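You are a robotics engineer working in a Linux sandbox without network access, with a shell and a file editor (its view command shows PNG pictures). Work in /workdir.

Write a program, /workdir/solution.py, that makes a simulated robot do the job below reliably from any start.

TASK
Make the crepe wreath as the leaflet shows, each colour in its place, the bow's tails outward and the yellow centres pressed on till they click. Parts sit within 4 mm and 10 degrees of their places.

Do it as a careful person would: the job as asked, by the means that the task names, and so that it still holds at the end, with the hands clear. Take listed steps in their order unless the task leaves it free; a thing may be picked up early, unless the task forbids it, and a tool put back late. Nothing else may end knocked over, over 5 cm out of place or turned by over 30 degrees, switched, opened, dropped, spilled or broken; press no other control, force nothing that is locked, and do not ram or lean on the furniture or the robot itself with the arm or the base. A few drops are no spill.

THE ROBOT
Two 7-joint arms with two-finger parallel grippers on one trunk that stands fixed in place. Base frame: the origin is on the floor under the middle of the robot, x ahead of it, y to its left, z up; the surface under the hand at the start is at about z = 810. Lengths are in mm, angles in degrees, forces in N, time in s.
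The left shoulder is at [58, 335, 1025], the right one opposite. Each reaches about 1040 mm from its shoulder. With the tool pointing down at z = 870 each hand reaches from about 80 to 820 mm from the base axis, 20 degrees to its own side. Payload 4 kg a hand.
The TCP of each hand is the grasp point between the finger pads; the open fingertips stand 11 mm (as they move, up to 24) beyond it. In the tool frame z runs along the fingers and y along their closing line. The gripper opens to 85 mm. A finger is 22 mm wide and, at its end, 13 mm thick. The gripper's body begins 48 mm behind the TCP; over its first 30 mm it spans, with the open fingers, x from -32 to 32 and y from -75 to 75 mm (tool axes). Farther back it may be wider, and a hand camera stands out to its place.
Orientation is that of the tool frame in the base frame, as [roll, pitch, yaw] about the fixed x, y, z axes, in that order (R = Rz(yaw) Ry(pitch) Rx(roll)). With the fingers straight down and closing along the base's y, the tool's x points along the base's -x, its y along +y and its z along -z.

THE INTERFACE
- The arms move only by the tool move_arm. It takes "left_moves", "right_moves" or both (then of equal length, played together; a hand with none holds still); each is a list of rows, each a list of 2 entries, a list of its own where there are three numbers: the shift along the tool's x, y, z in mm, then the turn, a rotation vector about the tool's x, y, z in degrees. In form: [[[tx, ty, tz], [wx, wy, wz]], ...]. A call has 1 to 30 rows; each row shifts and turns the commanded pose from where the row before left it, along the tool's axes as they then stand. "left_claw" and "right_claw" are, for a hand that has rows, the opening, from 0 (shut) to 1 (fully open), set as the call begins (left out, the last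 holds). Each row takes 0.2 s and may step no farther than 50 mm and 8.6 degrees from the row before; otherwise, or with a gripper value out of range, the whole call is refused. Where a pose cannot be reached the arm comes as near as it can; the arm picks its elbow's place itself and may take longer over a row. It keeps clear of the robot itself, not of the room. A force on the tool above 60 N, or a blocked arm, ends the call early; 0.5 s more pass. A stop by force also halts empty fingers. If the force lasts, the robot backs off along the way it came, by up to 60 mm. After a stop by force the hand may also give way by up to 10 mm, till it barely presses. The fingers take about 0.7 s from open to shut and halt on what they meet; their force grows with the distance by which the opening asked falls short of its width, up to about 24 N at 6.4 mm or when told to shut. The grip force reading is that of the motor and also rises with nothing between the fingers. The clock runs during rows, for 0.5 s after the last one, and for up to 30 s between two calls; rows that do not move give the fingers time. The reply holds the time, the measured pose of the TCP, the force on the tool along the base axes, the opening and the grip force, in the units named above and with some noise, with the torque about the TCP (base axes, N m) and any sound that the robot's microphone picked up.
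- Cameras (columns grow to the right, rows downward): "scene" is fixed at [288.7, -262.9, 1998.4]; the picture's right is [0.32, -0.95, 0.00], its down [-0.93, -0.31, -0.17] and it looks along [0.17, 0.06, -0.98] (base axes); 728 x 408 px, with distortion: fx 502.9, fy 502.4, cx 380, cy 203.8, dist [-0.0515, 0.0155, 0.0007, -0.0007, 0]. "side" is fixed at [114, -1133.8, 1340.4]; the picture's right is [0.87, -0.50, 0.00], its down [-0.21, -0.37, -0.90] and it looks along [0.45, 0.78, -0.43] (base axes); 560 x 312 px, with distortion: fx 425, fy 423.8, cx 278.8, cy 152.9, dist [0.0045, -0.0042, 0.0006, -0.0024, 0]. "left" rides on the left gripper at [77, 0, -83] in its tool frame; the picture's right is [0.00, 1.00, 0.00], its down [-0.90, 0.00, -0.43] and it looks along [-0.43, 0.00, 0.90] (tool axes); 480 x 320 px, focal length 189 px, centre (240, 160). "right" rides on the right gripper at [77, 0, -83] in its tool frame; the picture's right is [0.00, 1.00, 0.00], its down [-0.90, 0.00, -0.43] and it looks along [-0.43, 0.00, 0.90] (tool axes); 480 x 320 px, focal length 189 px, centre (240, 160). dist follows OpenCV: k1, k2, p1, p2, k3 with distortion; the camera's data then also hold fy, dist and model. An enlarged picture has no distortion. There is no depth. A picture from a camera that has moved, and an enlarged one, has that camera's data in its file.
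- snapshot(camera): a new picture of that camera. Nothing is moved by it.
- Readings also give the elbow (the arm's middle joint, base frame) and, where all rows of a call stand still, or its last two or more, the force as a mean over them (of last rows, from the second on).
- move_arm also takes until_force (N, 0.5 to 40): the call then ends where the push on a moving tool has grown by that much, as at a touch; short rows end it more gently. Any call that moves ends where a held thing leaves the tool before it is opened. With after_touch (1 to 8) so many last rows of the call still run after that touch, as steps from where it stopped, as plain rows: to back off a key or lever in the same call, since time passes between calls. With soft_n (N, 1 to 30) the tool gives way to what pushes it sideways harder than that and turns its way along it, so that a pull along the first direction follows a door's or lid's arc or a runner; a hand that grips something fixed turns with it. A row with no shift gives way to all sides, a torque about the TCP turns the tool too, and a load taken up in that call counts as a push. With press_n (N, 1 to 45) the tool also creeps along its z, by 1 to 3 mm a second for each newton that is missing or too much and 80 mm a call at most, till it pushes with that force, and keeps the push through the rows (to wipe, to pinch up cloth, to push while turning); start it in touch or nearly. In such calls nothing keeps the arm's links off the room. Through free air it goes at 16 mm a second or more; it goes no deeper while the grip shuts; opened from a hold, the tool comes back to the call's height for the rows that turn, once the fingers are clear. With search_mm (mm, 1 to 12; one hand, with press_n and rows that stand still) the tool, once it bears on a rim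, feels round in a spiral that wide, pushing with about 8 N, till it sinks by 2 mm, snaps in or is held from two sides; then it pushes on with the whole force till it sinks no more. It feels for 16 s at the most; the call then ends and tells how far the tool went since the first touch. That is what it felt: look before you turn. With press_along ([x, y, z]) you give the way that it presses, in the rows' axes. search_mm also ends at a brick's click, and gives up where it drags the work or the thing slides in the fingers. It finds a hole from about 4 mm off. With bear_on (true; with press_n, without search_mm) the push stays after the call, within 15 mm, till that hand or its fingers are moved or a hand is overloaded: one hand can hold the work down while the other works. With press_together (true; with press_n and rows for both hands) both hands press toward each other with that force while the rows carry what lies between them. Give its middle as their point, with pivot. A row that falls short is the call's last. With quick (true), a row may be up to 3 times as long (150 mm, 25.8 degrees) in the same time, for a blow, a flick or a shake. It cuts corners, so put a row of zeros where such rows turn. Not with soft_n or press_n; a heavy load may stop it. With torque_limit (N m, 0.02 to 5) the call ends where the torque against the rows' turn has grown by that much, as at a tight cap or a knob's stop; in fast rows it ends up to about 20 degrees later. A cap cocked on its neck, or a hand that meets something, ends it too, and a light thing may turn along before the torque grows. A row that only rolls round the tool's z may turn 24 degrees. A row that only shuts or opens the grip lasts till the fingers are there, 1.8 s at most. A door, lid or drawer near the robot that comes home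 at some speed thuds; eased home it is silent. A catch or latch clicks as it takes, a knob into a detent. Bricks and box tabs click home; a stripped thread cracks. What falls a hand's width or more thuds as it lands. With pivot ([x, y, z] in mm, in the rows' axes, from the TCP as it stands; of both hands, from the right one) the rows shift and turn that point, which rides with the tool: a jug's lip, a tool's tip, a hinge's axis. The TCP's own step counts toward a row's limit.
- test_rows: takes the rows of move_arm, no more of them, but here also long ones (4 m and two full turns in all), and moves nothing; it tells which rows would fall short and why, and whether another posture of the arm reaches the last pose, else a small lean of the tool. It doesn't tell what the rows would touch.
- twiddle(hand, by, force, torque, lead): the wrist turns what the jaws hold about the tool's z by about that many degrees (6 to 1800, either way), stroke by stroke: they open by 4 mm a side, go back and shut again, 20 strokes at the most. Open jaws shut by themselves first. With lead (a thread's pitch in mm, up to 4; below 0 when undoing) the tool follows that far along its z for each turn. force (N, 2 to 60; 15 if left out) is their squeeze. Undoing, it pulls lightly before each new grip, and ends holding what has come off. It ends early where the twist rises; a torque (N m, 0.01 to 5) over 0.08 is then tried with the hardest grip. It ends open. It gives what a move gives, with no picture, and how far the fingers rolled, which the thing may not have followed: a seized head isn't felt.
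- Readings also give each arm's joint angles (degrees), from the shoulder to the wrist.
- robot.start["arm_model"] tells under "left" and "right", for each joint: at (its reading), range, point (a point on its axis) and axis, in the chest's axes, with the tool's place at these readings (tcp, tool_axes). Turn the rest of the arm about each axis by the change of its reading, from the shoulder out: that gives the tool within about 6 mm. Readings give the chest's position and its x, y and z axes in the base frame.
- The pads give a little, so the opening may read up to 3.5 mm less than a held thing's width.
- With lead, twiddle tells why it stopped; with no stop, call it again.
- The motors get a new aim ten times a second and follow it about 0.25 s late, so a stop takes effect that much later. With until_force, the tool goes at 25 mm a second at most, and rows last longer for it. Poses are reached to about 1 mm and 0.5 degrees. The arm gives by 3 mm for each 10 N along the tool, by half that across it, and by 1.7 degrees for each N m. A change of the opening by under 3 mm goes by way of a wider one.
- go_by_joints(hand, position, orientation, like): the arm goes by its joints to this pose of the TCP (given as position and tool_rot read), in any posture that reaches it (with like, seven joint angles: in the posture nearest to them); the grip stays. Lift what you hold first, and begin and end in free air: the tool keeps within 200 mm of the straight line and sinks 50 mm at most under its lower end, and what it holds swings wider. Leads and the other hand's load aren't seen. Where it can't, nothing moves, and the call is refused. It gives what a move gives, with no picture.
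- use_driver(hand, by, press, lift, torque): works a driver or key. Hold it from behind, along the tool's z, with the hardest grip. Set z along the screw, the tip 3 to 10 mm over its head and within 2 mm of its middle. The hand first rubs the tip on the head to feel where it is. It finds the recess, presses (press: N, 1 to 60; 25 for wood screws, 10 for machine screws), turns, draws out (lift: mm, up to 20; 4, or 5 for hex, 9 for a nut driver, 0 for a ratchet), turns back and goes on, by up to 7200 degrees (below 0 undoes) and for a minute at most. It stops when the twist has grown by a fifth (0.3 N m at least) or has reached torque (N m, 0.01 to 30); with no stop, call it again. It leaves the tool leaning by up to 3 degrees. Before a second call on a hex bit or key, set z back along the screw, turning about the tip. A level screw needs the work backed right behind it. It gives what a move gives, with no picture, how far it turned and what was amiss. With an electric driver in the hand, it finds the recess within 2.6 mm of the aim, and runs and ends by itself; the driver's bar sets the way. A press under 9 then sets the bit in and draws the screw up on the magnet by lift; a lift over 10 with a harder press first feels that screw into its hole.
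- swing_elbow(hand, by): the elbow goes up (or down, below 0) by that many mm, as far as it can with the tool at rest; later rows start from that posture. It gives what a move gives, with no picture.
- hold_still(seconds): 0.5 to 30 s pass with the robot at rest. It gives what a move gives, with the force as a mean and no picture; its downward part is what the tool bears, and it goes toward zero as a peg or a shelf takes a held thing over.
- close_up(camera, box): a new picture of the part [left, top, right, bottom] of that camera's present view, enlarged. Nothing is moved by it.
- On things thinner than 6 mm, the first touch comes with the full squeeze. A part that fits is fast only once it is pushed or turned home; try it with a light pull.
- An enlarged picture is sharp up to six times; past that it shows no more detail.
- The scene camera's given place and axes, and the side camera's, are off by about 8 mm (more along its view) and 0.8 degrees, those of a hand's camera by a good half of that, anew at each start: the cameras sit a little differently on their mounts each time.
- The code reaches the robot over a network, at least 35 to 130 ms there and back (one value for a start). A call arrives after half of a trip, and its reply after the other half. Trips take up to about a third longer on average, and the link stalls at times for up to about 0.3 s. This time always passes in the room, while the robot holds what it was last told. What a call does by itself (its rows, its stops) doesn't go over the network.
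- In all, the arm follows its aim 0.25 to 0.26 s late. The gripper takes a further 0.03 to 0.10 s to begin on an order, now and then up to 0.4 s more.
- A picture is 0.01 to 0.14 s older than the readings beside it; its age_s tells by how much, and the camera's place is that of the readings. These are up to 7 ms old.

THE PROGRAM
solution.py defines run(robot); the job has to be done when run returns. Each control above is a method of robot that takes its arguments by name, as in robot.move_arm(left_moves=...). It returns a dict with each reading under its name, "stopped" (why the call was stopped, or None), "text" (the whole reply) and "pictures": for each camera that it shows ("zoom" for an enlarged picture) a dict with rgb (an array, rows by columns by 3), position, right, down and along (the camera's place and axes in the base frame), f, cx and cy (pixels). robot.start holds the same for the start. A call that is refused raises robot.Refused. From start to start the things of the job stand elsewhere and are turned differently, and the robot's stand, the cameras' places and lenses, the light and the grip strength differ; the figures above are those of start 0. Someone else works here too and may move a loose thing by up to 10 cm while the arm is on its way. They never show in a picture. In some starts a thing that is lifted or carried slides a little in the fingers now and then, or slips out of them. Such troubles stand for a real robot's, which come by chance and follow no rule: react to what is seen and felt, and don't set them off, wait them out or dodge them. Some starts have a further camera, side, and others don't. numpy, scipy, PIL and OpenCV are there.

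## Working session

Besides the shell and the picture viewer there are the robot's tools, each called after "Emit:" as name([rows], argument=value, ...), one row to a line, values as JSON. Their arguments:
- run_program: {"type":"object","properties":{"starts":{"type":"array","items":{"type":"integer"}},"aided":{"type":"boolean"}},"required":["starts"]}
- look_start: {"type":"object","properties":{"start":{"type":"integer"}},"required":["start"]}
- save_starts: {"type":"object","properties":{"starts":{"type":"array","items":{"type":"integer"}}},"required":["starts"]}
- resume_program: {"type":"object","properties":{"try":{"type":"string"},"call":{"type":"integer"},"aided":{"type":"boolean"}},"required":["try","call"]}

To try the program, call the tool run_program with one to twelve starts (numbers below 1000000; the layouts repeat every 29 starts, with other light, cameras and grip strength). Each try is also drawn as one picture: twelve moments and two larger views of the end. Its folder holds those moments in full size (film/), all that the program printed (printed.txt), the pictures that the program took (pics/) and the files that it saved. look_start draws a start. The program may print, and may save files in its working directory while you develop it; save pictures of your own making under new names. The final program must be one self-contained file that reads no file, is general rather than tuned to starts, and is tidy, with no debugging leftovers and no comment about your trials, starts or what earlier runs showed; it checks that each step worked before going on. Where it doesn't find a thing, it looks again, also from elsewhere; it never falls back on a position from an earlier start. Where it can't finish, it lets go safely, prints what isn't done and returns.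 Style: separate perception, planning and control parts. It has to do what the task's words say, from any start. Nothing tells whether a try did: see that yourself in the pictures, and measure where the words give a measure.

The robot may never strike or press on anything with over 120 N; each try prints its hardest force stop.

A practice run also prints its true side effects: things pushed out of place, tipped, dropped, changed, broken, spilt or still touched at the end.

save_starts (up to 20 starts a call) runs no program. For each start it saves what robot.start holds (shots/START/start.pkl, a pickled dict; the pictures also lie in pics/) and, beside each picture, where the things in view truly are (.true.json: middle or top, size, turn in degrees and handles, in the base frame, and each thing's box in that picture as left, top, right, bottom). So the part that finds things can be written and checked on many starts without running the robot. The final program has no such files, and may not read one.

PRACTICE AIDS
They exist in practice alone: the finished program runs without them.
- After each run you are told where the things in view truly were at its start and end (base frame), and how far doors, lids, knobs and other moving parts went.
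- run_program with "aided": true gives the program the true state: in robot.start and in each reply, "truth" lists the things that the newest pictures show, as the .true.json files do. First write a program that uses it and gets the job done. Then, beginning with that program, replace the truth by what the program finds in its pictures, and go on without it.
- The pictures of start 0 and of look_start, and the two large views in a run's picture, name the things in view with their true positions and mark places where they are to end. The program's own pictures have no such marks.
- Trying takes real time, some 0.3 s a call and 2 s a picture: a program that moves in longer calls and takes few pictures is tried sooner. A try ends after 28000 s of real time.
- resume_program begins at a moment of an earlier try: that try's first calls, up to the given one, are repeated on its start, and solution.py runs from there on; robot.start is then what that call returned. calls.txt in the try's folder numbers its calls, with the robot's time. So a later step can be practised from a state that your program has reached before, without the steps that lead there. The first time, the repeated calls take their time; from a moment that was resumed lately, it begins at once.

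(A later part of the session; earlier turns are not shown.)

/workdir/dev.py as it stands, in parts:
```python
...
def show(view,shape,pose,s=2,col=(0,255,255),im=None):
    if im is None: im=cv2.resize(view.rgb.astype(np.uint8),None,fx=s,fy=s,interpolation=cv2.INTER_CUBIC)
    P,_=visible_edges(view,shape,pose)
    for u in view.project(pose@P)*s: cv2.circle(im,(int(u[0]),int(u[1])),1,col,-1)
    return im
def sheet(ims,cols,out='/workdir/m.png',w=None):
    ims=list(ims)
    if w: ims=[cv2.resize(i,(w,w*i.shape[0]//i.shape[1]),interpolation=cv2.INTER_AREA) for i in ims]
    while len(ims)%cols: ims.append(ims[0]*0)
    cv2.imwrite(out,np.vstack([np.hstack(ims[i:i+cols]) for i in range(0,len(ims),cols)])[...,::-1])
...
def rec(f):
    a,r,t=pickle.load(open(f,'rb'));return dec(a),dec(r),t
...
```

```bash
cd /workdir; for s in 27 1 2 4 7 11; do echo "== $s"; grep -E 'fit_fallen|rescue|FORCED|SETBACK' runs/016_start$s/log.txt | cut -c1-190 | head -34; done
```

```text
== 27
117 SETBACK take the fingers missed the bow
122 SETBACK examine the bow has been moved
260 FORCED DROP leaf pair
268 SETBACK insert the leaf pair slipped
294    v055 fit_fallen ([ 647.4 -293.3  823.8] y154.2 0.87)
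294    rescue c1.6 right lea[ 647 -293]:1.10 g165 [ 647.4 -293.3  849.6  -40.8    0. ] right lean 0 [ 647.4 -293.3  823.8] y154.2
342 FORCED DROP leaf pair
350 SETBACK sight_peg the leaf pair slipped
377    v065 fit_fallen ([ 513.1 -356.8  824.2] r[0.7 2.6 4.5] 0.94)
377    rescue c1.7 right lea[ 513 -356]:1.10 g345 [ 513.5 -356.9  850.2  -10.5    8. ] right lean 3 [ 513.1 -356.8  824.2] r[0.7 2.6 4.5]
507 SETBACK sight_peg the leaf pair slipped
530    v091 fit_fallen ([ 561.6 -733.1  810.1] y-91.9 0.99)
584 FORCED DROP pink bloom
590 SETBACK sight_peg the pink bloom slipped
610    v106 fit_fallen ([ 446.2 -375.8  811.2] r[ -8.9 -13.3 133.5] 0.97)
610    rescue c2.5 right pin[ 446 -375]:1.10 g255 [ 441.6 -378.6  844.3   29.3    8. ] right lean 13 [ 446.2 -375.8  811.2] r[ -8.9 -13.3 133.5]
695 FORCED DROP white bloom
700 SETBACK insert the white bloom slipped
725    v123 fit_fallen ([ 580.  -347.3  832.6] y48.1 0.98)
725    rescue c2.2 right whi[ 580 -347]:1.10 g285 [ 579.9 -347.3  866.1  -26.9    0. ] right lean 0 [ 580.  -347.3  832.6] y48.1
1086 FORCED DROP yellow centre
1092 SETBACK insert the yellow centre slipped
1114    v203 fit_fallen ([ 541.2 -233.   819.4] r[ 1.6 90.2 21. ] 0.76)
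1114    rescue c4.1 right yel[ 541 -232]:1.10 g345 [ 556.5 -229.6  837.9   12.3  -24. ] right lean 90 [ 541.2 -233.   819.4] r[ 1.6 90.2 21. ]
1167 FORCED DROP yellow centre
1173 SETBACK insert the yellow centre slipped
1198    v213 fit_fallen ([ 580.5 -153.1  848.2] r[-13.3   5.3  -2.5] 0.68)
1198    rescue c0.3 right yel[ 580 -153]:1.10 g75 [ 581.2 -151.4  873.5   72.4    0. ] right lean 14 [ 580.5 -153.1  848.2] r[-13.3   5.3  -2.5]
1290 FORCED DROP yellow centre
1296 SETBACK insert the yellow centre slipped
1323    v232 fit_fallen ([ 497.  -171.4  847.5] r[-3.5  0.4 -1.7] 0.88)
1323    rescue c0.3 left yel[ 497 -171]:1.10 g270 [ 497.1 -168.5  872.9  268.2    8. ] left lean 4 [ 497.  -171.4  847.5] r[-3.5  0.4 -1.7]
== 1
186 FORCED DROP leaf pair
192 SETBACK insert the leaf pair slipped
219    v039 fit_fallen ([ 592.  -399.5  822.8] r[-0.5 -1.1 99.6] 0.90)
219    rescue c2.0 right lea[ 591 -399]:1.10 g285 [ 591.9 -399.6  850.6   24.6    0. ] right lean 1 [ 592.  -399.5  822.8] r[-0.5 -1.1 99.6]
268 FORCED DROP leaf pair
277 SETBACK sight_peg the leaf pair slipped
303    v049 fit_fallen ([ 502.6 -439.2  807.6] y-1.8 0.90)
660 SETBACK sight_peg the orange bloom slipped
698    v132 fit_fallen ([501.2  11.9 810.6] y-158.4 0.98)
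723 FORCED DROP orange bloom
730 SETBACK sight_peg the orange bloom slipped
757    v139 fit_fallen ([488.9 -21.3 810.3] r[-11.   -0.2  58.5] 0.86)
757    rescue c2.2 left ora[488 -21]:1.10 g240 [486.4 -16.8 843.4 -61.3   8. ] left lean 11 [488.9 -21.3 810.3] r[-11.   -0.2  58.5]
1016 FORCED DROP yellow centre
1022 SETBACK insert the yellow centre slipped
1050    v193 fit_fallen ([ 601.2 -207.2  847.2] r[-4.2  3.6  2.8] 0.71)
1050    rescue c0.5 right yel[ 601 -207]:1.10 g45 [ 601.6 -206.6  872.8   47.8    0. ] right lean 6 [ 601.2 -207.2  847.2] r[-4.2  3.6  2.8]
== 2
156 FORCED DROP leaf pair
162 SETBACK sight_peg the leaf pair slipped
188    v031 fit_fallen ([ 541.2 -330.2  809.6] y26.1 0.99)
502 FORCED DROP orange bloom
508 SETBACK sight_peg the orange bloom slipped
530    v107 fit_fallen ([ 703.5 -244.7  825.7] r[-14.5   0.8  -9. ] 0.99)
530    rescue c2.8 right ora[ 703 -244]:1.10 g90 [ 704.4 -239.   858.7   81.    -8. ] right lean 14 [ 703.5 -244.7  825.7] r[-14.5   0.8  -9. ]
792 FORCED DROP yellow centre
800 SETBACK sight_peg the yellow centre slipped
826    v153 fit_fallen ([ 553.  -328.8  809. ] r[ 1.3 -1.4  4.2] 0.93)
897 FORCED DROP yellow centre
905 SETBACK sight_peg the yellow centre slipped
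933    v170 fit_fallen ([ 603.  -123.7  845. ] r[ 90.3  -8.3 135.7] 0.84)
933    rescue c1.0 right yel[ 602 -123]:1.10 g180 [ 609.2 -125.4  866.3  -17.2   -8. ] right lean 67 [ 603.  -123.7  845. ] r[ 90.3  -8.3 135.7]
1032 FORCED DROP yellow centre
1038 SETBACK insert the yellow centre slipped
1063    v189 fit_fallen ([ 749.1 -242.4  847.2] y8.4 0.93)
1063    rescue c0.1 right yel[ 749 -242]:1.10 g15 [ 746.8 -243.3  872.6   23.4    8. ] right lean 1 [ 749.1 -242.4  847.2] y8.4
== 4
300 FORCED DROP leaf pair
307 SETBACK sight_peg the leaf pair slipped
332    v068 fit_fallen ([ 500.4 -348.1  809.3] y-60.5 0.99)
834 FORCED DROP yellow centre
840 SETBACK set_down the yellow centre slipped
873    v186 fit_fallen ([722.7 105.5 810.7] y-4.4 0.87)
== 7
134 FORCED DROP leaf pair
140 SETBACK sight_peg the leaf pair slipped
166    v028 fit_fallen ([ 422.1 -233.   816.1] r[-12.7  -3.5 145.2] 0.97)
166    rescue c1.4 right lea[ 422 -233]:1.10 g210 [ 420.3 -233.   840.8   -4.2  -16. ] right lean 10 [ 422.1 -233.   816.1] r[-12.7  -3.5 145.2]
775 FORCED DROP yellow centre
781 SETBACK insert the yellow centre slipped
806    v167 fit_fallen ([ 619.8 -366.5  847.7] r[ 1.6 -0.1 -6.6] 0.91)
806    rescue c0.2 right yel[ 619 -366]:1.10 g30 [ 619.8 -366.7  873.3   23.4    0. ] right lean 2 [ 619.8 -366.5  847.7] r[ 1.6 -0.1 -6.6]
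864 FORCED DROP yellow centre
870 SETBACK insert the yellow centre slipped
894    v179 fit_fallen ([ 617.7 -315.7  819.4] r[91.  -7.4 28. ] 0.73)
894    rescue c520.5 left yel[ 617 -315]:1.10 g30 [ 616.  -308.4  840.3  103.3  -56. ] left lean 90 [ 617.7 -315.7  819.4] r[91.  -7.4 28. ]
894 SETBACK take_fallen the yellow centre could not be gripped as it lies
950    v183 fit_fallen ([ 617.7 -315.9  819.6] r[90.9 -4.4 24.7] 0.67)
950    rescue c541.7 left yel[ 617 -315]:1.10 g30 [ 616.  -308.6  840.5  103.1  -56. ] left lean 90 [ 617.7 -315.9  819.6] r[90.9 -4.4 24.7]
950 SETBACK take_fallen the yellow centre could not be gripped as it lies
1002    v187 fit_fallen ([ 617.6 -316.1  820. ] r[88.8 14.9  5.5] 0.72)
1002    rescue c505.0 left yel[ 617 -316]:1.10 g60 [ 616.  -308.9  841.   103.1  -56. ] left lean 90 [ 617.6 -316.1  820. ] r[88.8 14.9  5.5]
1002 SETBACK take_fallen the yellow centre could not be gripped as it lies
1049    v191 fit_fallen ([ 617.8 -316.   819.4] r[90.   6.2 14.5] 0.65)
1074    v193 fit_fallen ([ 617.8 -316.5  819.8] r[ 81.4  29.1 -12.2] 0.60)
1106    v195 fit_fallen ([ 617.7 -315.9  819.3] r[88.9 13.1  7.8] 0.70)
1106    rescue c533.3 left yel[ 617 -315]:1.10 g60 [ 616.  -308.6  840.3  103.3  -56. ] left lean 90 [ 617.7 -315.9  819.3] r[88.9 13.1  7.8]
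1106 SETBACK take_fallen the yellow centre could not be gripped as it lies
1158    v199 fit_fallen ([ 617.6 -315.8  820. ] r[90.5 -3.  24. ] 0.74)
1158    rescue c496.0 left yel[ 617 -315]:1.10 g30 [ 616.  -308.5  841.   103.   -56. ] left lean 90 [ 617.6 -315.8  820. ] r[90.5 -3.  24. ]
1158 SETBACK take_fallen the yellow centre could not be gripped as it lies
1213    v203 fit_fallen ([ 617.5 -315.8  820.2] r[90.   7.3 13.9] 0.68)
1213    rescue c456.7 left yel[ 617 -315]:1.10 g45 [ 615.8 -308.6  841.2  103.5  -56. ] left lean 90 [ 617.5 -315.8  820.2] r[90.   7.3 13.9]
1213 SETBACK take_fallen the yellow centre could not be gripped as it lies
1272    v207 fit_fallen ([ 617.6 -315.9  820.2] r[90.9 -4.8 25.1] 0.65)
1305    v209 fit_fallen ([ 617.5 -315.7  819.9] r[88.5 14.   6.5] 0.68)
1305    rescue c524.1 left yel[ 617 -315]:1.10 g60 [ 615.9 -308.5  840.9  102.7  -56. ] left lean 90 [ 617.5 -315.7  819.9] r[88.5 14.   6.5]
1305 SETBACK take_fallen the yellow centre could not be gripped as it lies
== 11
375 SETBACK take the fingers missed the white bloom
380 SETBACK examine the white bloom has been moved
399 FORCED DROP white bloom
405 SETBACK insert the white bloom slipped
432    v095 fit_fallen ([ 667.4 -328.9  816.9] r[ 17.6 -12.1 -23.1] 1.00)
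448    v096 fit_fallen ([ 446.5 -133.5  810.2] y-163.1 0.98)
448    rescue c3.2 right whi[ 667 -328]:1.10 g60 [ 657.4 -337.1  848.    37.2   16. ] right lean 21 [ 667.4 -328.9  816.9] r[ 17.6 -12.1 -23.1]
476 SETBACK take_fallen the white bloom could not be gripped as it lies
496    v100 fit_fallen ([ 670.5 -342.4  812.4] r[ 11.3  -8.5 -29.4] 1.00)
509    v101 fit_fallen ([ 446.4 -133.5  810.1] y-163.1 1.00)
509    rescue c2.8 right whi[ 670 -342]:1.10 g60 [ 663.3 -347.1  845.    30.6    8. ] right lean 14 [ 670.5 -342.4  812.4] r[ 11.3  -8.5 -29.4]
529 FORCED DROP white bloom
535 SETBACK set_down the white bloom slipped
555    v105 fit_fallen ([ 671.2 -366.3  810.7] y-130.2 1.00)
742 FORCED DROP pink bloom
748 SETBACK set_down the pink bloom slipped
782    v133 fit_fallen ([683.2  94.5 812.3] r[ -1.2  13.  130.4] 0.98)
782    rescue c2.8 left pin[683  94]:1.10 g300 [684.9  99.2 845.5  70.8  -8. ] left lean 10 [683.2  94.5 812.3] r[ -1.2  13.  130.4]
806 SETBACK take_fallen the pink bloom could not be gripped as it lies
840    v137 fit_fallen ([683.2  95.  811.8] r[-2.4 10.3 87.6] 0.99)
840    rescue c3.3 left pin[683  94]:1.10 g150 [685.6  98.8 845.2 237.8   0. ] left lean 10 [683.2  95.  811.8] r[-2.4 10.3 87.6]
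969 FORCED DROP orange bloom
975 SETBACK insert the orange bloom slipped
1003    v162 fit_fallen ([ 583.4 -100.3  814.3] r[-15.6  -9.6  94.9] 0.99)
1003    rescue c3.1 right ora[ 583 -100]:1.10 g255 [574.8 -98.8 847.4  -9.5   0. ] right lean 16 [ 583.4 -100.3  814.3] r[-15.6  -9.6  94.9]
1120 FORCED DROP yellow centre
1126 SETBACK insert the yellow centre slipped
1148    v189 fit_fallen ([ 700.4 -292.7  848.1] y-0.6 0.99)
1148    rescue c0.1 right yel[ 700 -292]:1.10 g0 [ 697.9 -292.7  873.5   -0.6    8. ] right lean 0 [ 700.4 -292.7  848.1] y-0.6
1289 FORCED DROP yellow centre
1298 SETBACK sight_peg the yellow centre slipped
1324    v217 fit_fallen ([ 715.2 -219.3  824.3] r[-175.2  -38.7   -0.2] 1.18)
1324    rescue c7.0 right yel[ 715 -219]:1.10 g30 [ 712.2 -219.   838.6  174.9  -32. ] right lean 179 [ 715.2 -219.3  824.3] r[-175.2  -38.7   -0.2]
1365 FORCED DROP yellow centre
```

```bash
cd /workdir; cat > fv.py <<'E'
from dev import *
ims=[]
for spec in sys.argv[1:]:
    run,_,nums=spec.partition(':')
    fs=sorted(glob.glob(f'runs/{run}/v*_fit_fallen.pkl'))
    if nums: fs=[fs[int(n)] for n in nums.split(',')]
    for f in fs:
        a,r,t=rec(f)
        for v in a[0]:
            im=show(v,a[1].shape,r[0],1)[:,60:420].copy();cv2.putText(im,f"{run} {f.split('/')[-1][:4]} {r[1]:.2f}",(4,16),0,.55,(255,255,255),2);ims.append(im)
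sheet(ims,6,w=300)
E
python fv.py 016_start7:2,3,4,5 016_start11:0,1,4,5
```

```text
(no output)
```

View /workdir/m.png

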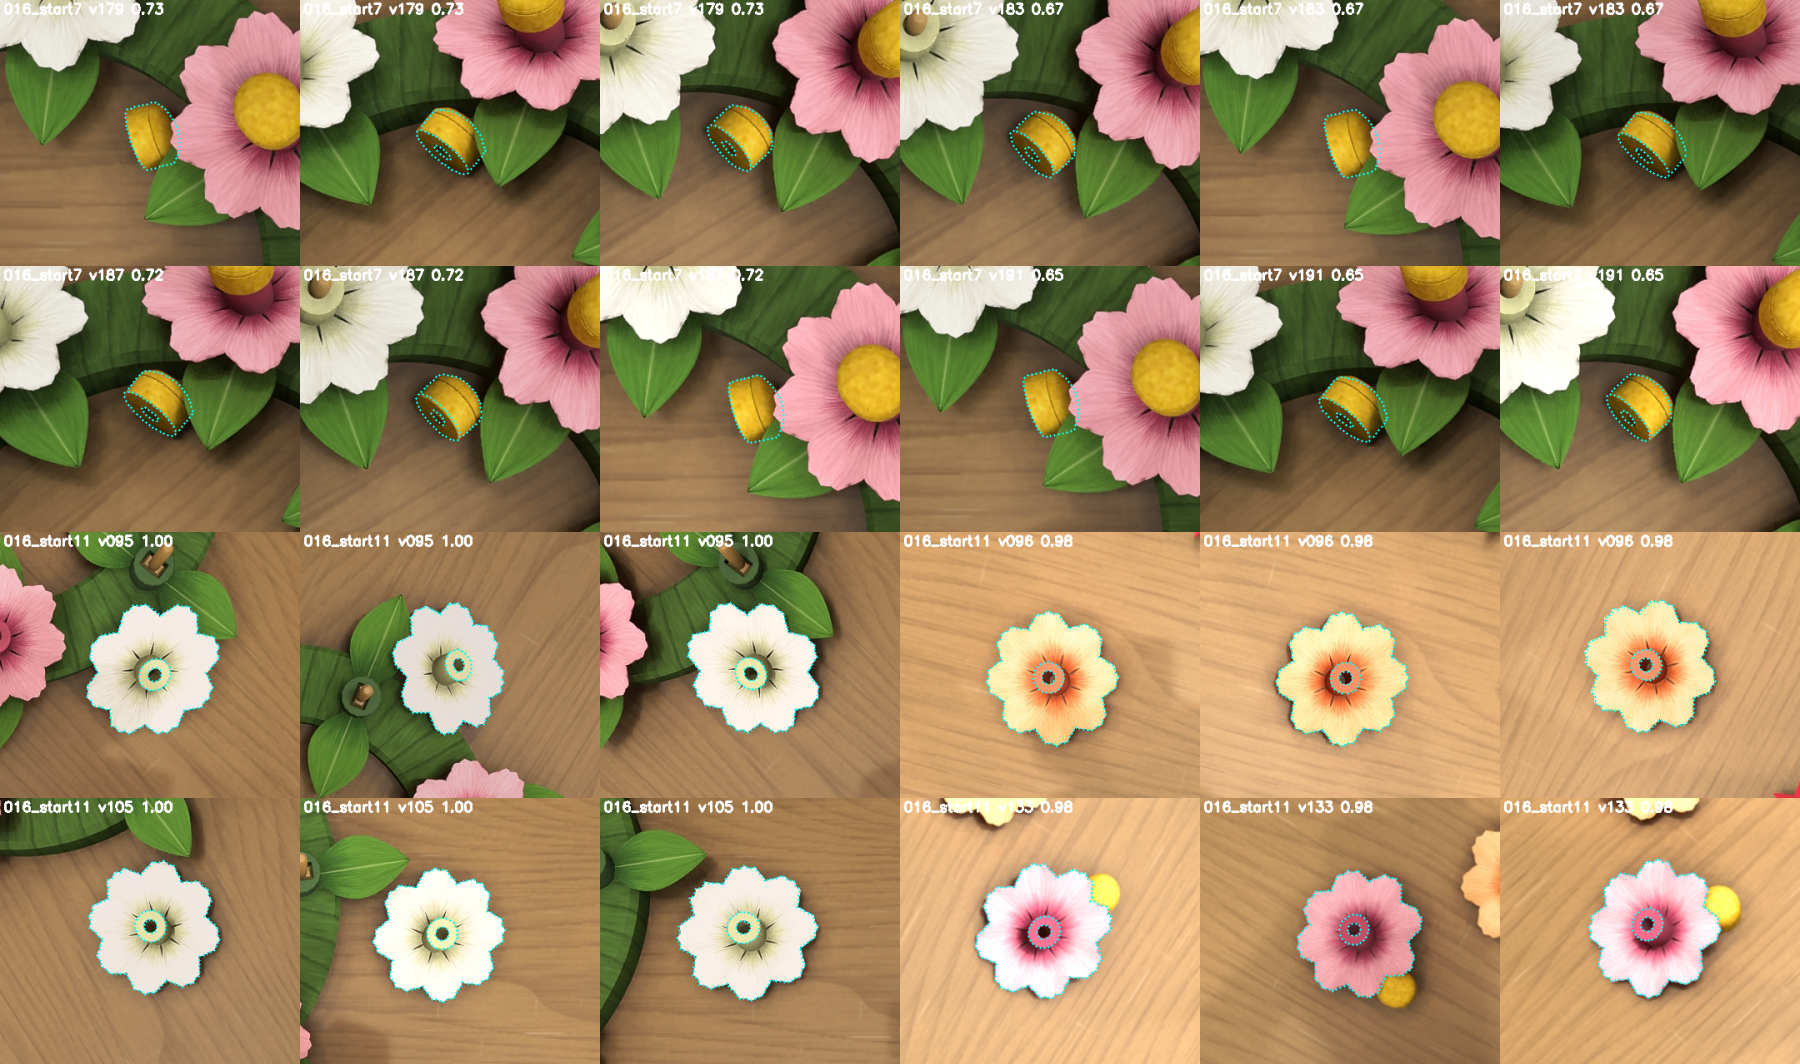

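```bash
cd /workdir; awk '$1>=448 && $1<=478' runs/016_start11/log.txt | cut -c1-220 | tail -12; awk '$1>=782 && $1<=808' runs/016_start11/log.txt | cut -c1-220 | tail -9;  awk '$1>=1324' runs/016_start11/log.txt | grep -v '#' | cut -c1-200 | head -50
```

```text
448 < locate True
448 > take_fallen (whi[ 667 -328]:1.10) 
448    rescue c3.2 right whi[ 667 -328]:1.10 g60 [ 657.4 -337.1  848.    37.2   16. ] right lean 21 [ 667.4 -328.9  816.9] r[ 17.6 -12.1 -23.1]
466       #264 move r 13 {'right_claw': 0.31} [ 656.6 -336.7  913.3   37.2   15.9] F [0.1, 0.2, 0.8] w 26.7 j [-38  55 -68  79  49  63   7] 
469       #265 swin r 0 {'by': 91.19} [ 656.6 -336.5  913.7   37.3   15.9] F [-0.4, -0.2, -0.3] w 26.7 j [-17  39 -20  80   3  50  39] 
473       #266 move r 16 {'until_force': 3.5} [ 657.5 -337.8  848.1   37.3   15.9] F [-0.9, 0.0, 0.1] w 26.7 j [-17  44 -19  84   4  41  39] 
474       #267 move r 4 {'right_claw': 0.0} [ 657.7 -338.1  848.6   37.3   15.9] F [-0.6, 0.2, 0.3] w 0.1 j [-17  44 -19  84   4  41  39] stopped in row 3 (right hand): the held thing left the tool; the commanded pose is
476       #268 move r 3 {'right_claw': 0.31} [ 657.7 -338.1  848.5   37.3   15.8] F [0.1, 0.5, 0.5] w 26.7 j [-17  44 -19  84   4  41  39] 
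476 SETBACK take_fallen the white bloom could not be gripped as it lies
476 > recover () 
477       #269 move l 2  [ 289.5  498.6 1139.9   14.9   -0. ] F [-0.3, 0.5, 0.0] w 85.2 j [ 6 -6 37 94  3 91 16] 
478       #270 move r 2  [ 657.7 -338.1  848.6   37.3   15.9] F [0.3, -0.3, 0.4] w 26.7 j [-17  44 -19  84   4  41  39] 
782    rescue c2.8 left pin[683  94]:1.10 g300 [684.9  99.2 845.5  70.8  -8. ] left lean 10 [683.2  94.5 812.3] r[ -1.2  13.  130.4]
798       #405 move l 18 {'left_claw': 0.31} [683.9  98.2 909.1  70.9  -7.9] F [-0.4, 0.8, -0.7] w 26.8 j [ 20  57  13  39 -19  84 -82] 
802       #406 move l 16 {'until_force': 3.5} [687.  100.  846.4  70.8  -7.9] F [-0.7, 0.1, 0.2] w 26.8 j [ 20  60  13  45 -19  76 -80] 
804       #407 move l 4 {'left_claw': 0.0} [687.3 100.1 847.8  70.8  -7.9] F [-0.2, -0.7, 2.8] w 0.1 j [ 20  60  13  45 -19  77 -80] 
806       #408 move l 3 {'left_claw': 0.31} [686.9 100.3 846.7  70.8  -7.9] F [-0.2, -0.5, -0.8] w 26.7 j [ 20  60  13  45 -19  76 -80] 
806 SETBACK take_fallen the pink bloom could not be gripped as it lies
806 > recover () 
806       #409 move l 2  [686.9 100.3 846.7  70.8  -7.9] F [0.5, -1.0, 0.1] w 26.7 j [ 20  60  13  45 -19  76 -80] 
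808       #410 move l 4  [685.8  99.2 899.   70.8  -7.9] F [0.3, 0.0, 0.4] w 26.7 j [ 20  57  13  40 -19  83 -81] 
 [ 665.9 -329.6  825. ]
 [ 450.9 -134.6  825. ]]
 [ 808.2 -827.2  825. ]
 [ 445.7 -137.2  825. ]]
 [ 449.9 -135.9  825. ]]
 [ 810.4  436.6  825. ]
 [ 212.9 -145.9  825. ]
 [ 660.4  511.6  825. ]
 [ 682.9  424.1  825. ]]
 [931.4 502.3 825. ]
 [966.4 462.3 825. ]
 [838.9 629.8 825. ]]
1324    v217 fit_fallen ([ 715.2 -219.3  824.3] r[-175.2  -38.7   -0.2] 1.18)
1324 < locate True
1324 > take_fallen (yel[ 715 -219]:1.10) 
1324    rescue c7.0 right yel[ 715 -219]:1.10 g30 [ 712.2 -219.   838.6  174.9  -32. ] right lean 179 [ 715.2 -219.3  824.3] r[-175.2  -38.7   -0.2]
1364 < take_fallen right
1364 > set_down (right right) 
1365 FORCED DROP yellow centre
1374 SETBACK set_down the yellow centre slipped
1374 > recover () 
1376 > advance (yellow centre 5) 
1376 > find_wreath (right) 
1382    v218 spot_wreath (0.55 [ 691.7 -195.1  810. ] y171.0)
1382    v219 fit_wreath ([ 692.  -193.1  810. ] y173.3 0.91)
1382 > hunt (yellow centre ([ 646.8 -399.8  887.3] [ 639.2 -419.9  894.3] [ 677.2 -319.6  859.3] [ 707.6 -239.4  831.3])) 
1393    v220 find_strays [[ 628.  -339.4  825. ]]
1393 > locate (yellow centre [ 628.  -339.4  825. ]) 
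1403    v221 fit_fallen ([ 629.6 -333.5  810.2] r[ 0.8 -1.5  4.2] 0.83)
1403 < locate True
1403 > pick ((yel[ 629 -333]:1.10 yel[ 873 -625]:0.75) 5) 
1403    plan c0.5 right yel[ 629 -333]:1.10 g315 [ 629.9 -333.7  836.9  319.2    8. ] None
1430 > examine (right yel[ 629 -333]:1.10) 
1430    v222 find_parts (yel[ 629 -333]:0.74)
1430    v223 fit_lying ([ 630.  -334.1  810. ] y0.0 0.64)
1430 < examine yel[ 629 -334]:1.00
1430    plan c0.5 right yel[ 629 -334]:1.00 g315 [ 630.2 -334.4  836.9  315.     8. ] None
1434 > take (right yel[ 629 -334]:1.00  [ 630.2 -334.4  836.9  315.     8. ]) 
1439    v224 fit_lying ([ 630.5 -333.3  810. ] y-0.0 0.79)
1439 < pick (right None)
1439 > mount (right 5) 
1439 > sight_peg (right 5) {'other_side': False}
1444 > sight_load (right ) 
1444    v225 fit_held ([-4.9  0.1 25.5] r[-163.    67.4  -11.4] 1.00)
1444 < sight_load True
1444    v226 fit_peg ([ 691.4 -193.   810. ] y173.3 0.88 0.97)
1444 < sight_peg True
1444 > insert (right 5) {'search': None}
1446 > sight_load (right ) 
1446    v227 fit_held ([-4.9  0.1 25.5] r[-163.    67.4  -11.4] 1.00)
```

```bash
cd /workdir; awk '$1>=1114 && $1<=1260' runs/016_start27/log.txt | grep -v 'fit_\|sight_\|find_\|spot_' | cut -c1-220 | head -90
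```

```text
1114       #610 move r 16  [ 601.5 -118.6  996.9  -75.    19.9] F [-0.2, 0.4, 0.9] w 32.2 j [  37   43   15   54    8   86 -102] 
1114 < locate True
1114 > take_fallen (yel[ 541 -232]:1.10) 
1114    rescue c4.1 right yel[ 541 -232]:1.10 g345 [ 556.5 -229.6  837.9   12.3  -24. ] right lean 90 [ 541.2 -233.   819.4] r[ 1.6 90.2 21. ]
1131       #612 move r 15 {'right_claw': 0.37} [ 557.6 -231.3  901.6   12.2  -24.1] F [-0.3, 0.6, -0.3] w 32.2 j [  6  53 -11  54   7  96  -4] 
1135       #613 move r 16 {'until_force': 3.5} [ 556.1 -228.8  837.2   12.6  -24.1] F [-1.3, 0.4, 0.2] w 32.2 j [  7  57 -10  59   8  88  -4] 
1137       #614 move r 4 {'right_claw': 0.0} [ 556.1 -228.8  837.3   12.6  -24.1] F [0.3, -0.1, -0.5] w 20.9 j [  7  57 -10  59   8  88  -4] 
1137 < take_fallen right
1137 > set_down (right right) 
1138       #615 move r 4  [ 556.3 -228.8  902.5   12.6  -24. ] F [-0.3, 0.2, -0.2] w 20.9 j [  7  53 -10  55   7  96  -3] 
1142       #616 move r 16  [582.  -35.7 895.3 -45.   60.1] F [-0.1, 0.1, 0.1] w 20.9 j [  74   60   37   75   31   61 -114] 
1146       #617 move r 16 {'until_force': 3.5} [583.7 -38.6 831.6 -44.9  60.1] F [-0.6, 0.6, 0.5] w 20.9 j [  73   67   36   75   30   57 -118] stopped in row 16 (right hand): the force on the tool changed by as much as 
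1147       #618 move r 3 {'right_claw': 0.37} [583.7 -38.5 831.6 -44.9  60.1] F [0.1, 0.5, -0.3] w 31.8 j [  73   67   36   75   30   57 -118] 
1149       #619 move r 4  [582.7 -38.1 897.4 -44.9  60.1] F [-1.1, 0.2, -0.8] w 31.8 j [  74   60   37   76   31   61 -114] 
1149 > advance (yellow centre 5) 
1149 > pick ((yel[595 -50]:1.00 yel[665 -41]:0.67) 5) 
1149    plan c0.2 right yel[595 -50]:1.00 g60 [595.2 -50.  835.6  29.5   0. ] None
1153       #620 move r 14 {'right_claw': 1.0} [595.7 -49.7 904.3  29.5   0.3] F [0.5, -0.7, -0.7] w 85.2 j [ 19  47 -17  61  13  71  -6] 
1153 > examine (right yel[595 -50]:1.00) 
1153    v206 looks_tumbled False
1153 < examine yel[594 -48]:1.00
1153    plan c0.2 right yel[594 -48]:1.00 g30 [594.  -48.4 835.6  30.    0. ] None
1158       #623 move r 3 {'right_claw': 0.37} [593.8 -49.  898.7  30.    0.2] F [-0.4, 0.1, 0.8] w 31.3 j [ 19  48 -17  62  13  71  -6] 
1158 > take (right yel[594 -48]:1.00  [594.  -48.4 835.6  30.    0. ]) 
1162       #624 move r 16 {'until_force': 3.5, 'right_claw': 0.37} [594.3 -48.7 836.4  30.    0.2] F [0.4, -0.9, -0.8] w 31.3 j [ 20  51 -16  66  14  62  -6] 
1163       #625 move r 4 {'right_claw': 0.0} [594.2 -48.7 836.4  30.    0.2] F [0.2, -0.4, -0.9] w 20.1 j [ 20  51 -16  66  14  62  -6] 
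1163 < pick (right None)
1163 > mount (right 5) 
1165       #627 move r 4  [594.  -47.4 900.7  30.    0. ] F [-1.1, 0.2, 0.0] w 20.1 j [ 20  48 -16  61  13  71  -5] 
1167       #628 move r 7  [ 546.  -209.1  901.1   17.4    0.4] F [0.3, 0.1, -0.3] w 20.1 j [  3  34 -16  88  10  58  -5] 
1167 > insert (right 5) {'search': None}
1167 FORCED DROP yellow centre
1172       #632 move r 3 {'right_claw': 0} [ 582.4 -152.3  900.3   17.4    0.1] F [0.1, -0.1, 0.0] w 0.1 j [ 10  40 -15  76  11  64  -9] 
1173       #633 move r 3 {'right_claw': 0.37} [ 582.4 -152.4  900.3   17.4    0.1] F [-0.4, -0.2, -0.7] w 32.0 j [ 10  40 -15  76  11  64  -9] 
1173 SETBACK insert the yellow centre slipped
1173 > recover () 
1174       #634 move l 2  [ 291.4  500.2 1141.1   14.6   -0.2] F [0.6, -0.2, 0.4] w 84.7 j [16 -7 46 93  5 91 15] 
1175       #635 move r 2  [ 582.4 -152.3  900.3   17.4    0.1] F [0.2, 0.0, 0.0] w 32.0 j [ 10  40 -15  76  11  64  -9] 
1175 > advance (yellow centre 5) 
1178       #636 move r 9  [ 490.2 -366.5 1026.6   15.2   20. ] F [1.4, -0.6, 0.0] w 32.0 j [-27   7 -17 106  -8  48  29] 
1178 > hunt (yellow centre ([ 583.6 -142.   891.3] [ 582.4 -152.4  900.3] [ 588.2 -100.4  855.1] [592.9 -58.8 819. ])) 
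1188       #639 move r 9  [ 405.2 -128.4 1021.5   30.    32. ] F [0.6, 0.6, 1.0] w 32.0 j [-10  -4 -37 124  -9  27   9] 
1188 > locate (yellow centre [ 595.9 -155.1  825. ]) 
1192       #641 move r 10  [557.7 -40.1 994.4 -29.9  19.9] F [0.0, 0.3, -0.1] w 32.0 j [ 28  35 -20  73  32  71 -85] 
1194       #643 move r 8  [ 528.1 -257.1  996.    14.8   20.2] F [0.7, 0.0, 0.2] w 32.0 j [-40  25 -65 104  33  47 -23] 
1198       #645 move r 9  [ 426.  -147.9  943.2  -29.9   44. ] F [-0.8, -0.1, -0.4] w 32.0 j [  50   21  -10  121   61   57 -134] 
1198 < locate True
1198 > take_fallen (yel[ 580 -153]:1.10) 
1198    rescue c0.3 right yel[ 580 -153]:1.10 g75 [ 581.2 -151.4  873.5   72.4    0. ] right lean 14 [ 580.5 -153.1  848.2] r[-13.3   5.3  -2.5]
1218       #647 move r 16 {'right_claw': 0.37} [ 581.1 -152.6  937.    72.6   -0.1] F [-0.5, 0.5, 1.1] w 32.0 j [-10  53 -65  71  47  83  21] 
1220       #648 swin r 0 {'by': 76.77} [ 581.3 -151.9  936.9   72.5   -0.1] F [-0.6, 0.1, 0.0] w 32.0 j [  7  39 -21  72  14  70  43] 
1224       #649 move r 16 {'until_force': 3.5} [ 581.2 -151.6  873.6   72.5   -0.1] F [0.8, 0.9, 0.0] w 32.0 j [  7  43 -20  77  15  61  42] 
1226       #650 move r 4 {'right_claw': 0.0} [ 581.2 -151.5  873.7   72.5   -0.1] F [-0.3, 0.3, 0.3] w 20.7 j [  7  43 -20  77  15  61  42] 
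1226 < take_fallen right
1226 > set_down (right right) 
1228       #651 move r 3  [ 581.2 -151.4  903.3   72.5   -0.1] F [0.3, 0.5, 0.8] w 20.7 j [  7  41 -20  75  14  65  42] 
1230       #652 move r 8  [590.8 -51.5 898.1  29.9  14.1] F [0.2, -0.4, 0.5] w 20.7 j [21 37 -9 83  7 45 -2] 
1234       #653 move r 16 {'until_force': 3.5} [591.1 -53.  837.9  29.9  14.1] F [-0.7, 0.2, 0.0] w 20.7 j [21 42 -8 87  8 36 -3] stopped in row 16 (right hand): the force on the tool changed by as much as was asked; the
1235       #654 move r 3 {'right_claw': 0.37} [590.7 -51.9 837.7  30.   14.1] F [-0.2, 0.2, -0.2] w 31.9 j [22 42 -8 87  8 36 -3] 
1237       #655 move r 4  [590.2 -51.  899.2  29.9  14. ] F [0.3, -0.5, 0.1] w 31.9 j [22 37 -8 83  7 45 -3] 
1237 > advance (yellow centre 5) 
1237 > pick ((yel[594 -50]:1.00 yel[664 -44]:0.83) 5) 
1237    plan c0.2 right yel[594 -50]:1.00 g75 [594.9 -50.5 835.6  30.1   0. ] None
1239       #656 move r 4 {'right_claw': 1.0} [595.1 -49.8 906.   30.4   0.3] F [-0.2, -0.1, -0.6] w 85.1 j [23 46 -8 62  6 71 -1] 
1239 > examine (right yel[594 -50]:1.00) 
1239    v216 looks_tumbled False
1239 < examine yel[596 -49]:1.00
1239    plan c0.2 right yel[596 -49]:1.00 g30 [596.7 -49.8 835.6  30.    0. ] None
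1246       #659 move r 3 {'right_claw': 0.37} [596.1 -50.6 900.3  30.   -0.1] F [0.1, -0.5, 0.9] w 32.0 j [23 47 -8 61  6 71 -1] 
1246 > take (right yel[596 -49]:1.00  [596.7 -49.8 835.6  30.    0. ]) 
1249       #660 move r 16 {'until_force': 3.5, 'right_claw': 0.37} [597.2 -51.7 835.9  30.   -0.1] F [-0.5, -0.2, 0.6] w 32.0 j [23 51 -7 66  7 63 -1] 
1251       #661 move r 4 {'right_claw': 0.0} [597.2 -51.8 835.9  30.   -0.1] F [-0.2, -1.2, 0.0] w 20.8 j [23 51 -7 66  7 62 -1] 
1251 < pick (right None)
1251 > mount (right 5) 
1252       #663 move r 4  [597.1 -52.4 899.2  30.   -0.1] F [0.1, -1.4, -0.2] w 20.8 j [23 47 -8 61  6 71 -1] 
1255       #664 move r 7  [ 547.6 -208.6  899.5   17.5   -0.2] F [0.2, 0.3, 0.2] w 20.8 j [10 34 -5 87  3 58  0] 
1255 > insert (right 5) {'search': None}
1257       #666 move r 4  [ 579.6 -150.9  898.4   17.5   -0.2] F [-0.2, 0.3, -0.5] w 20.1 j [15 40 -5 76  4 63 -4] 
1259       #668 move r 6 {'until_force': 3.5} [ 580.9 -151.8  884.7   17.5   -0.2] F [0.1, -0.4, -0.3] w 20.1 j [15 41 -5 77  4 61 -4] 
1260       #669 move r 2  [ 581.  -151.7  884.9   17.5   -0.2] F [0.9, 0.1, 0.1] w 20.1 j [15 41 -5 77  4 61 -4] 
1260 > press_home (right [ 581.2 -151.7  846.2] 11.30 None) 
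```

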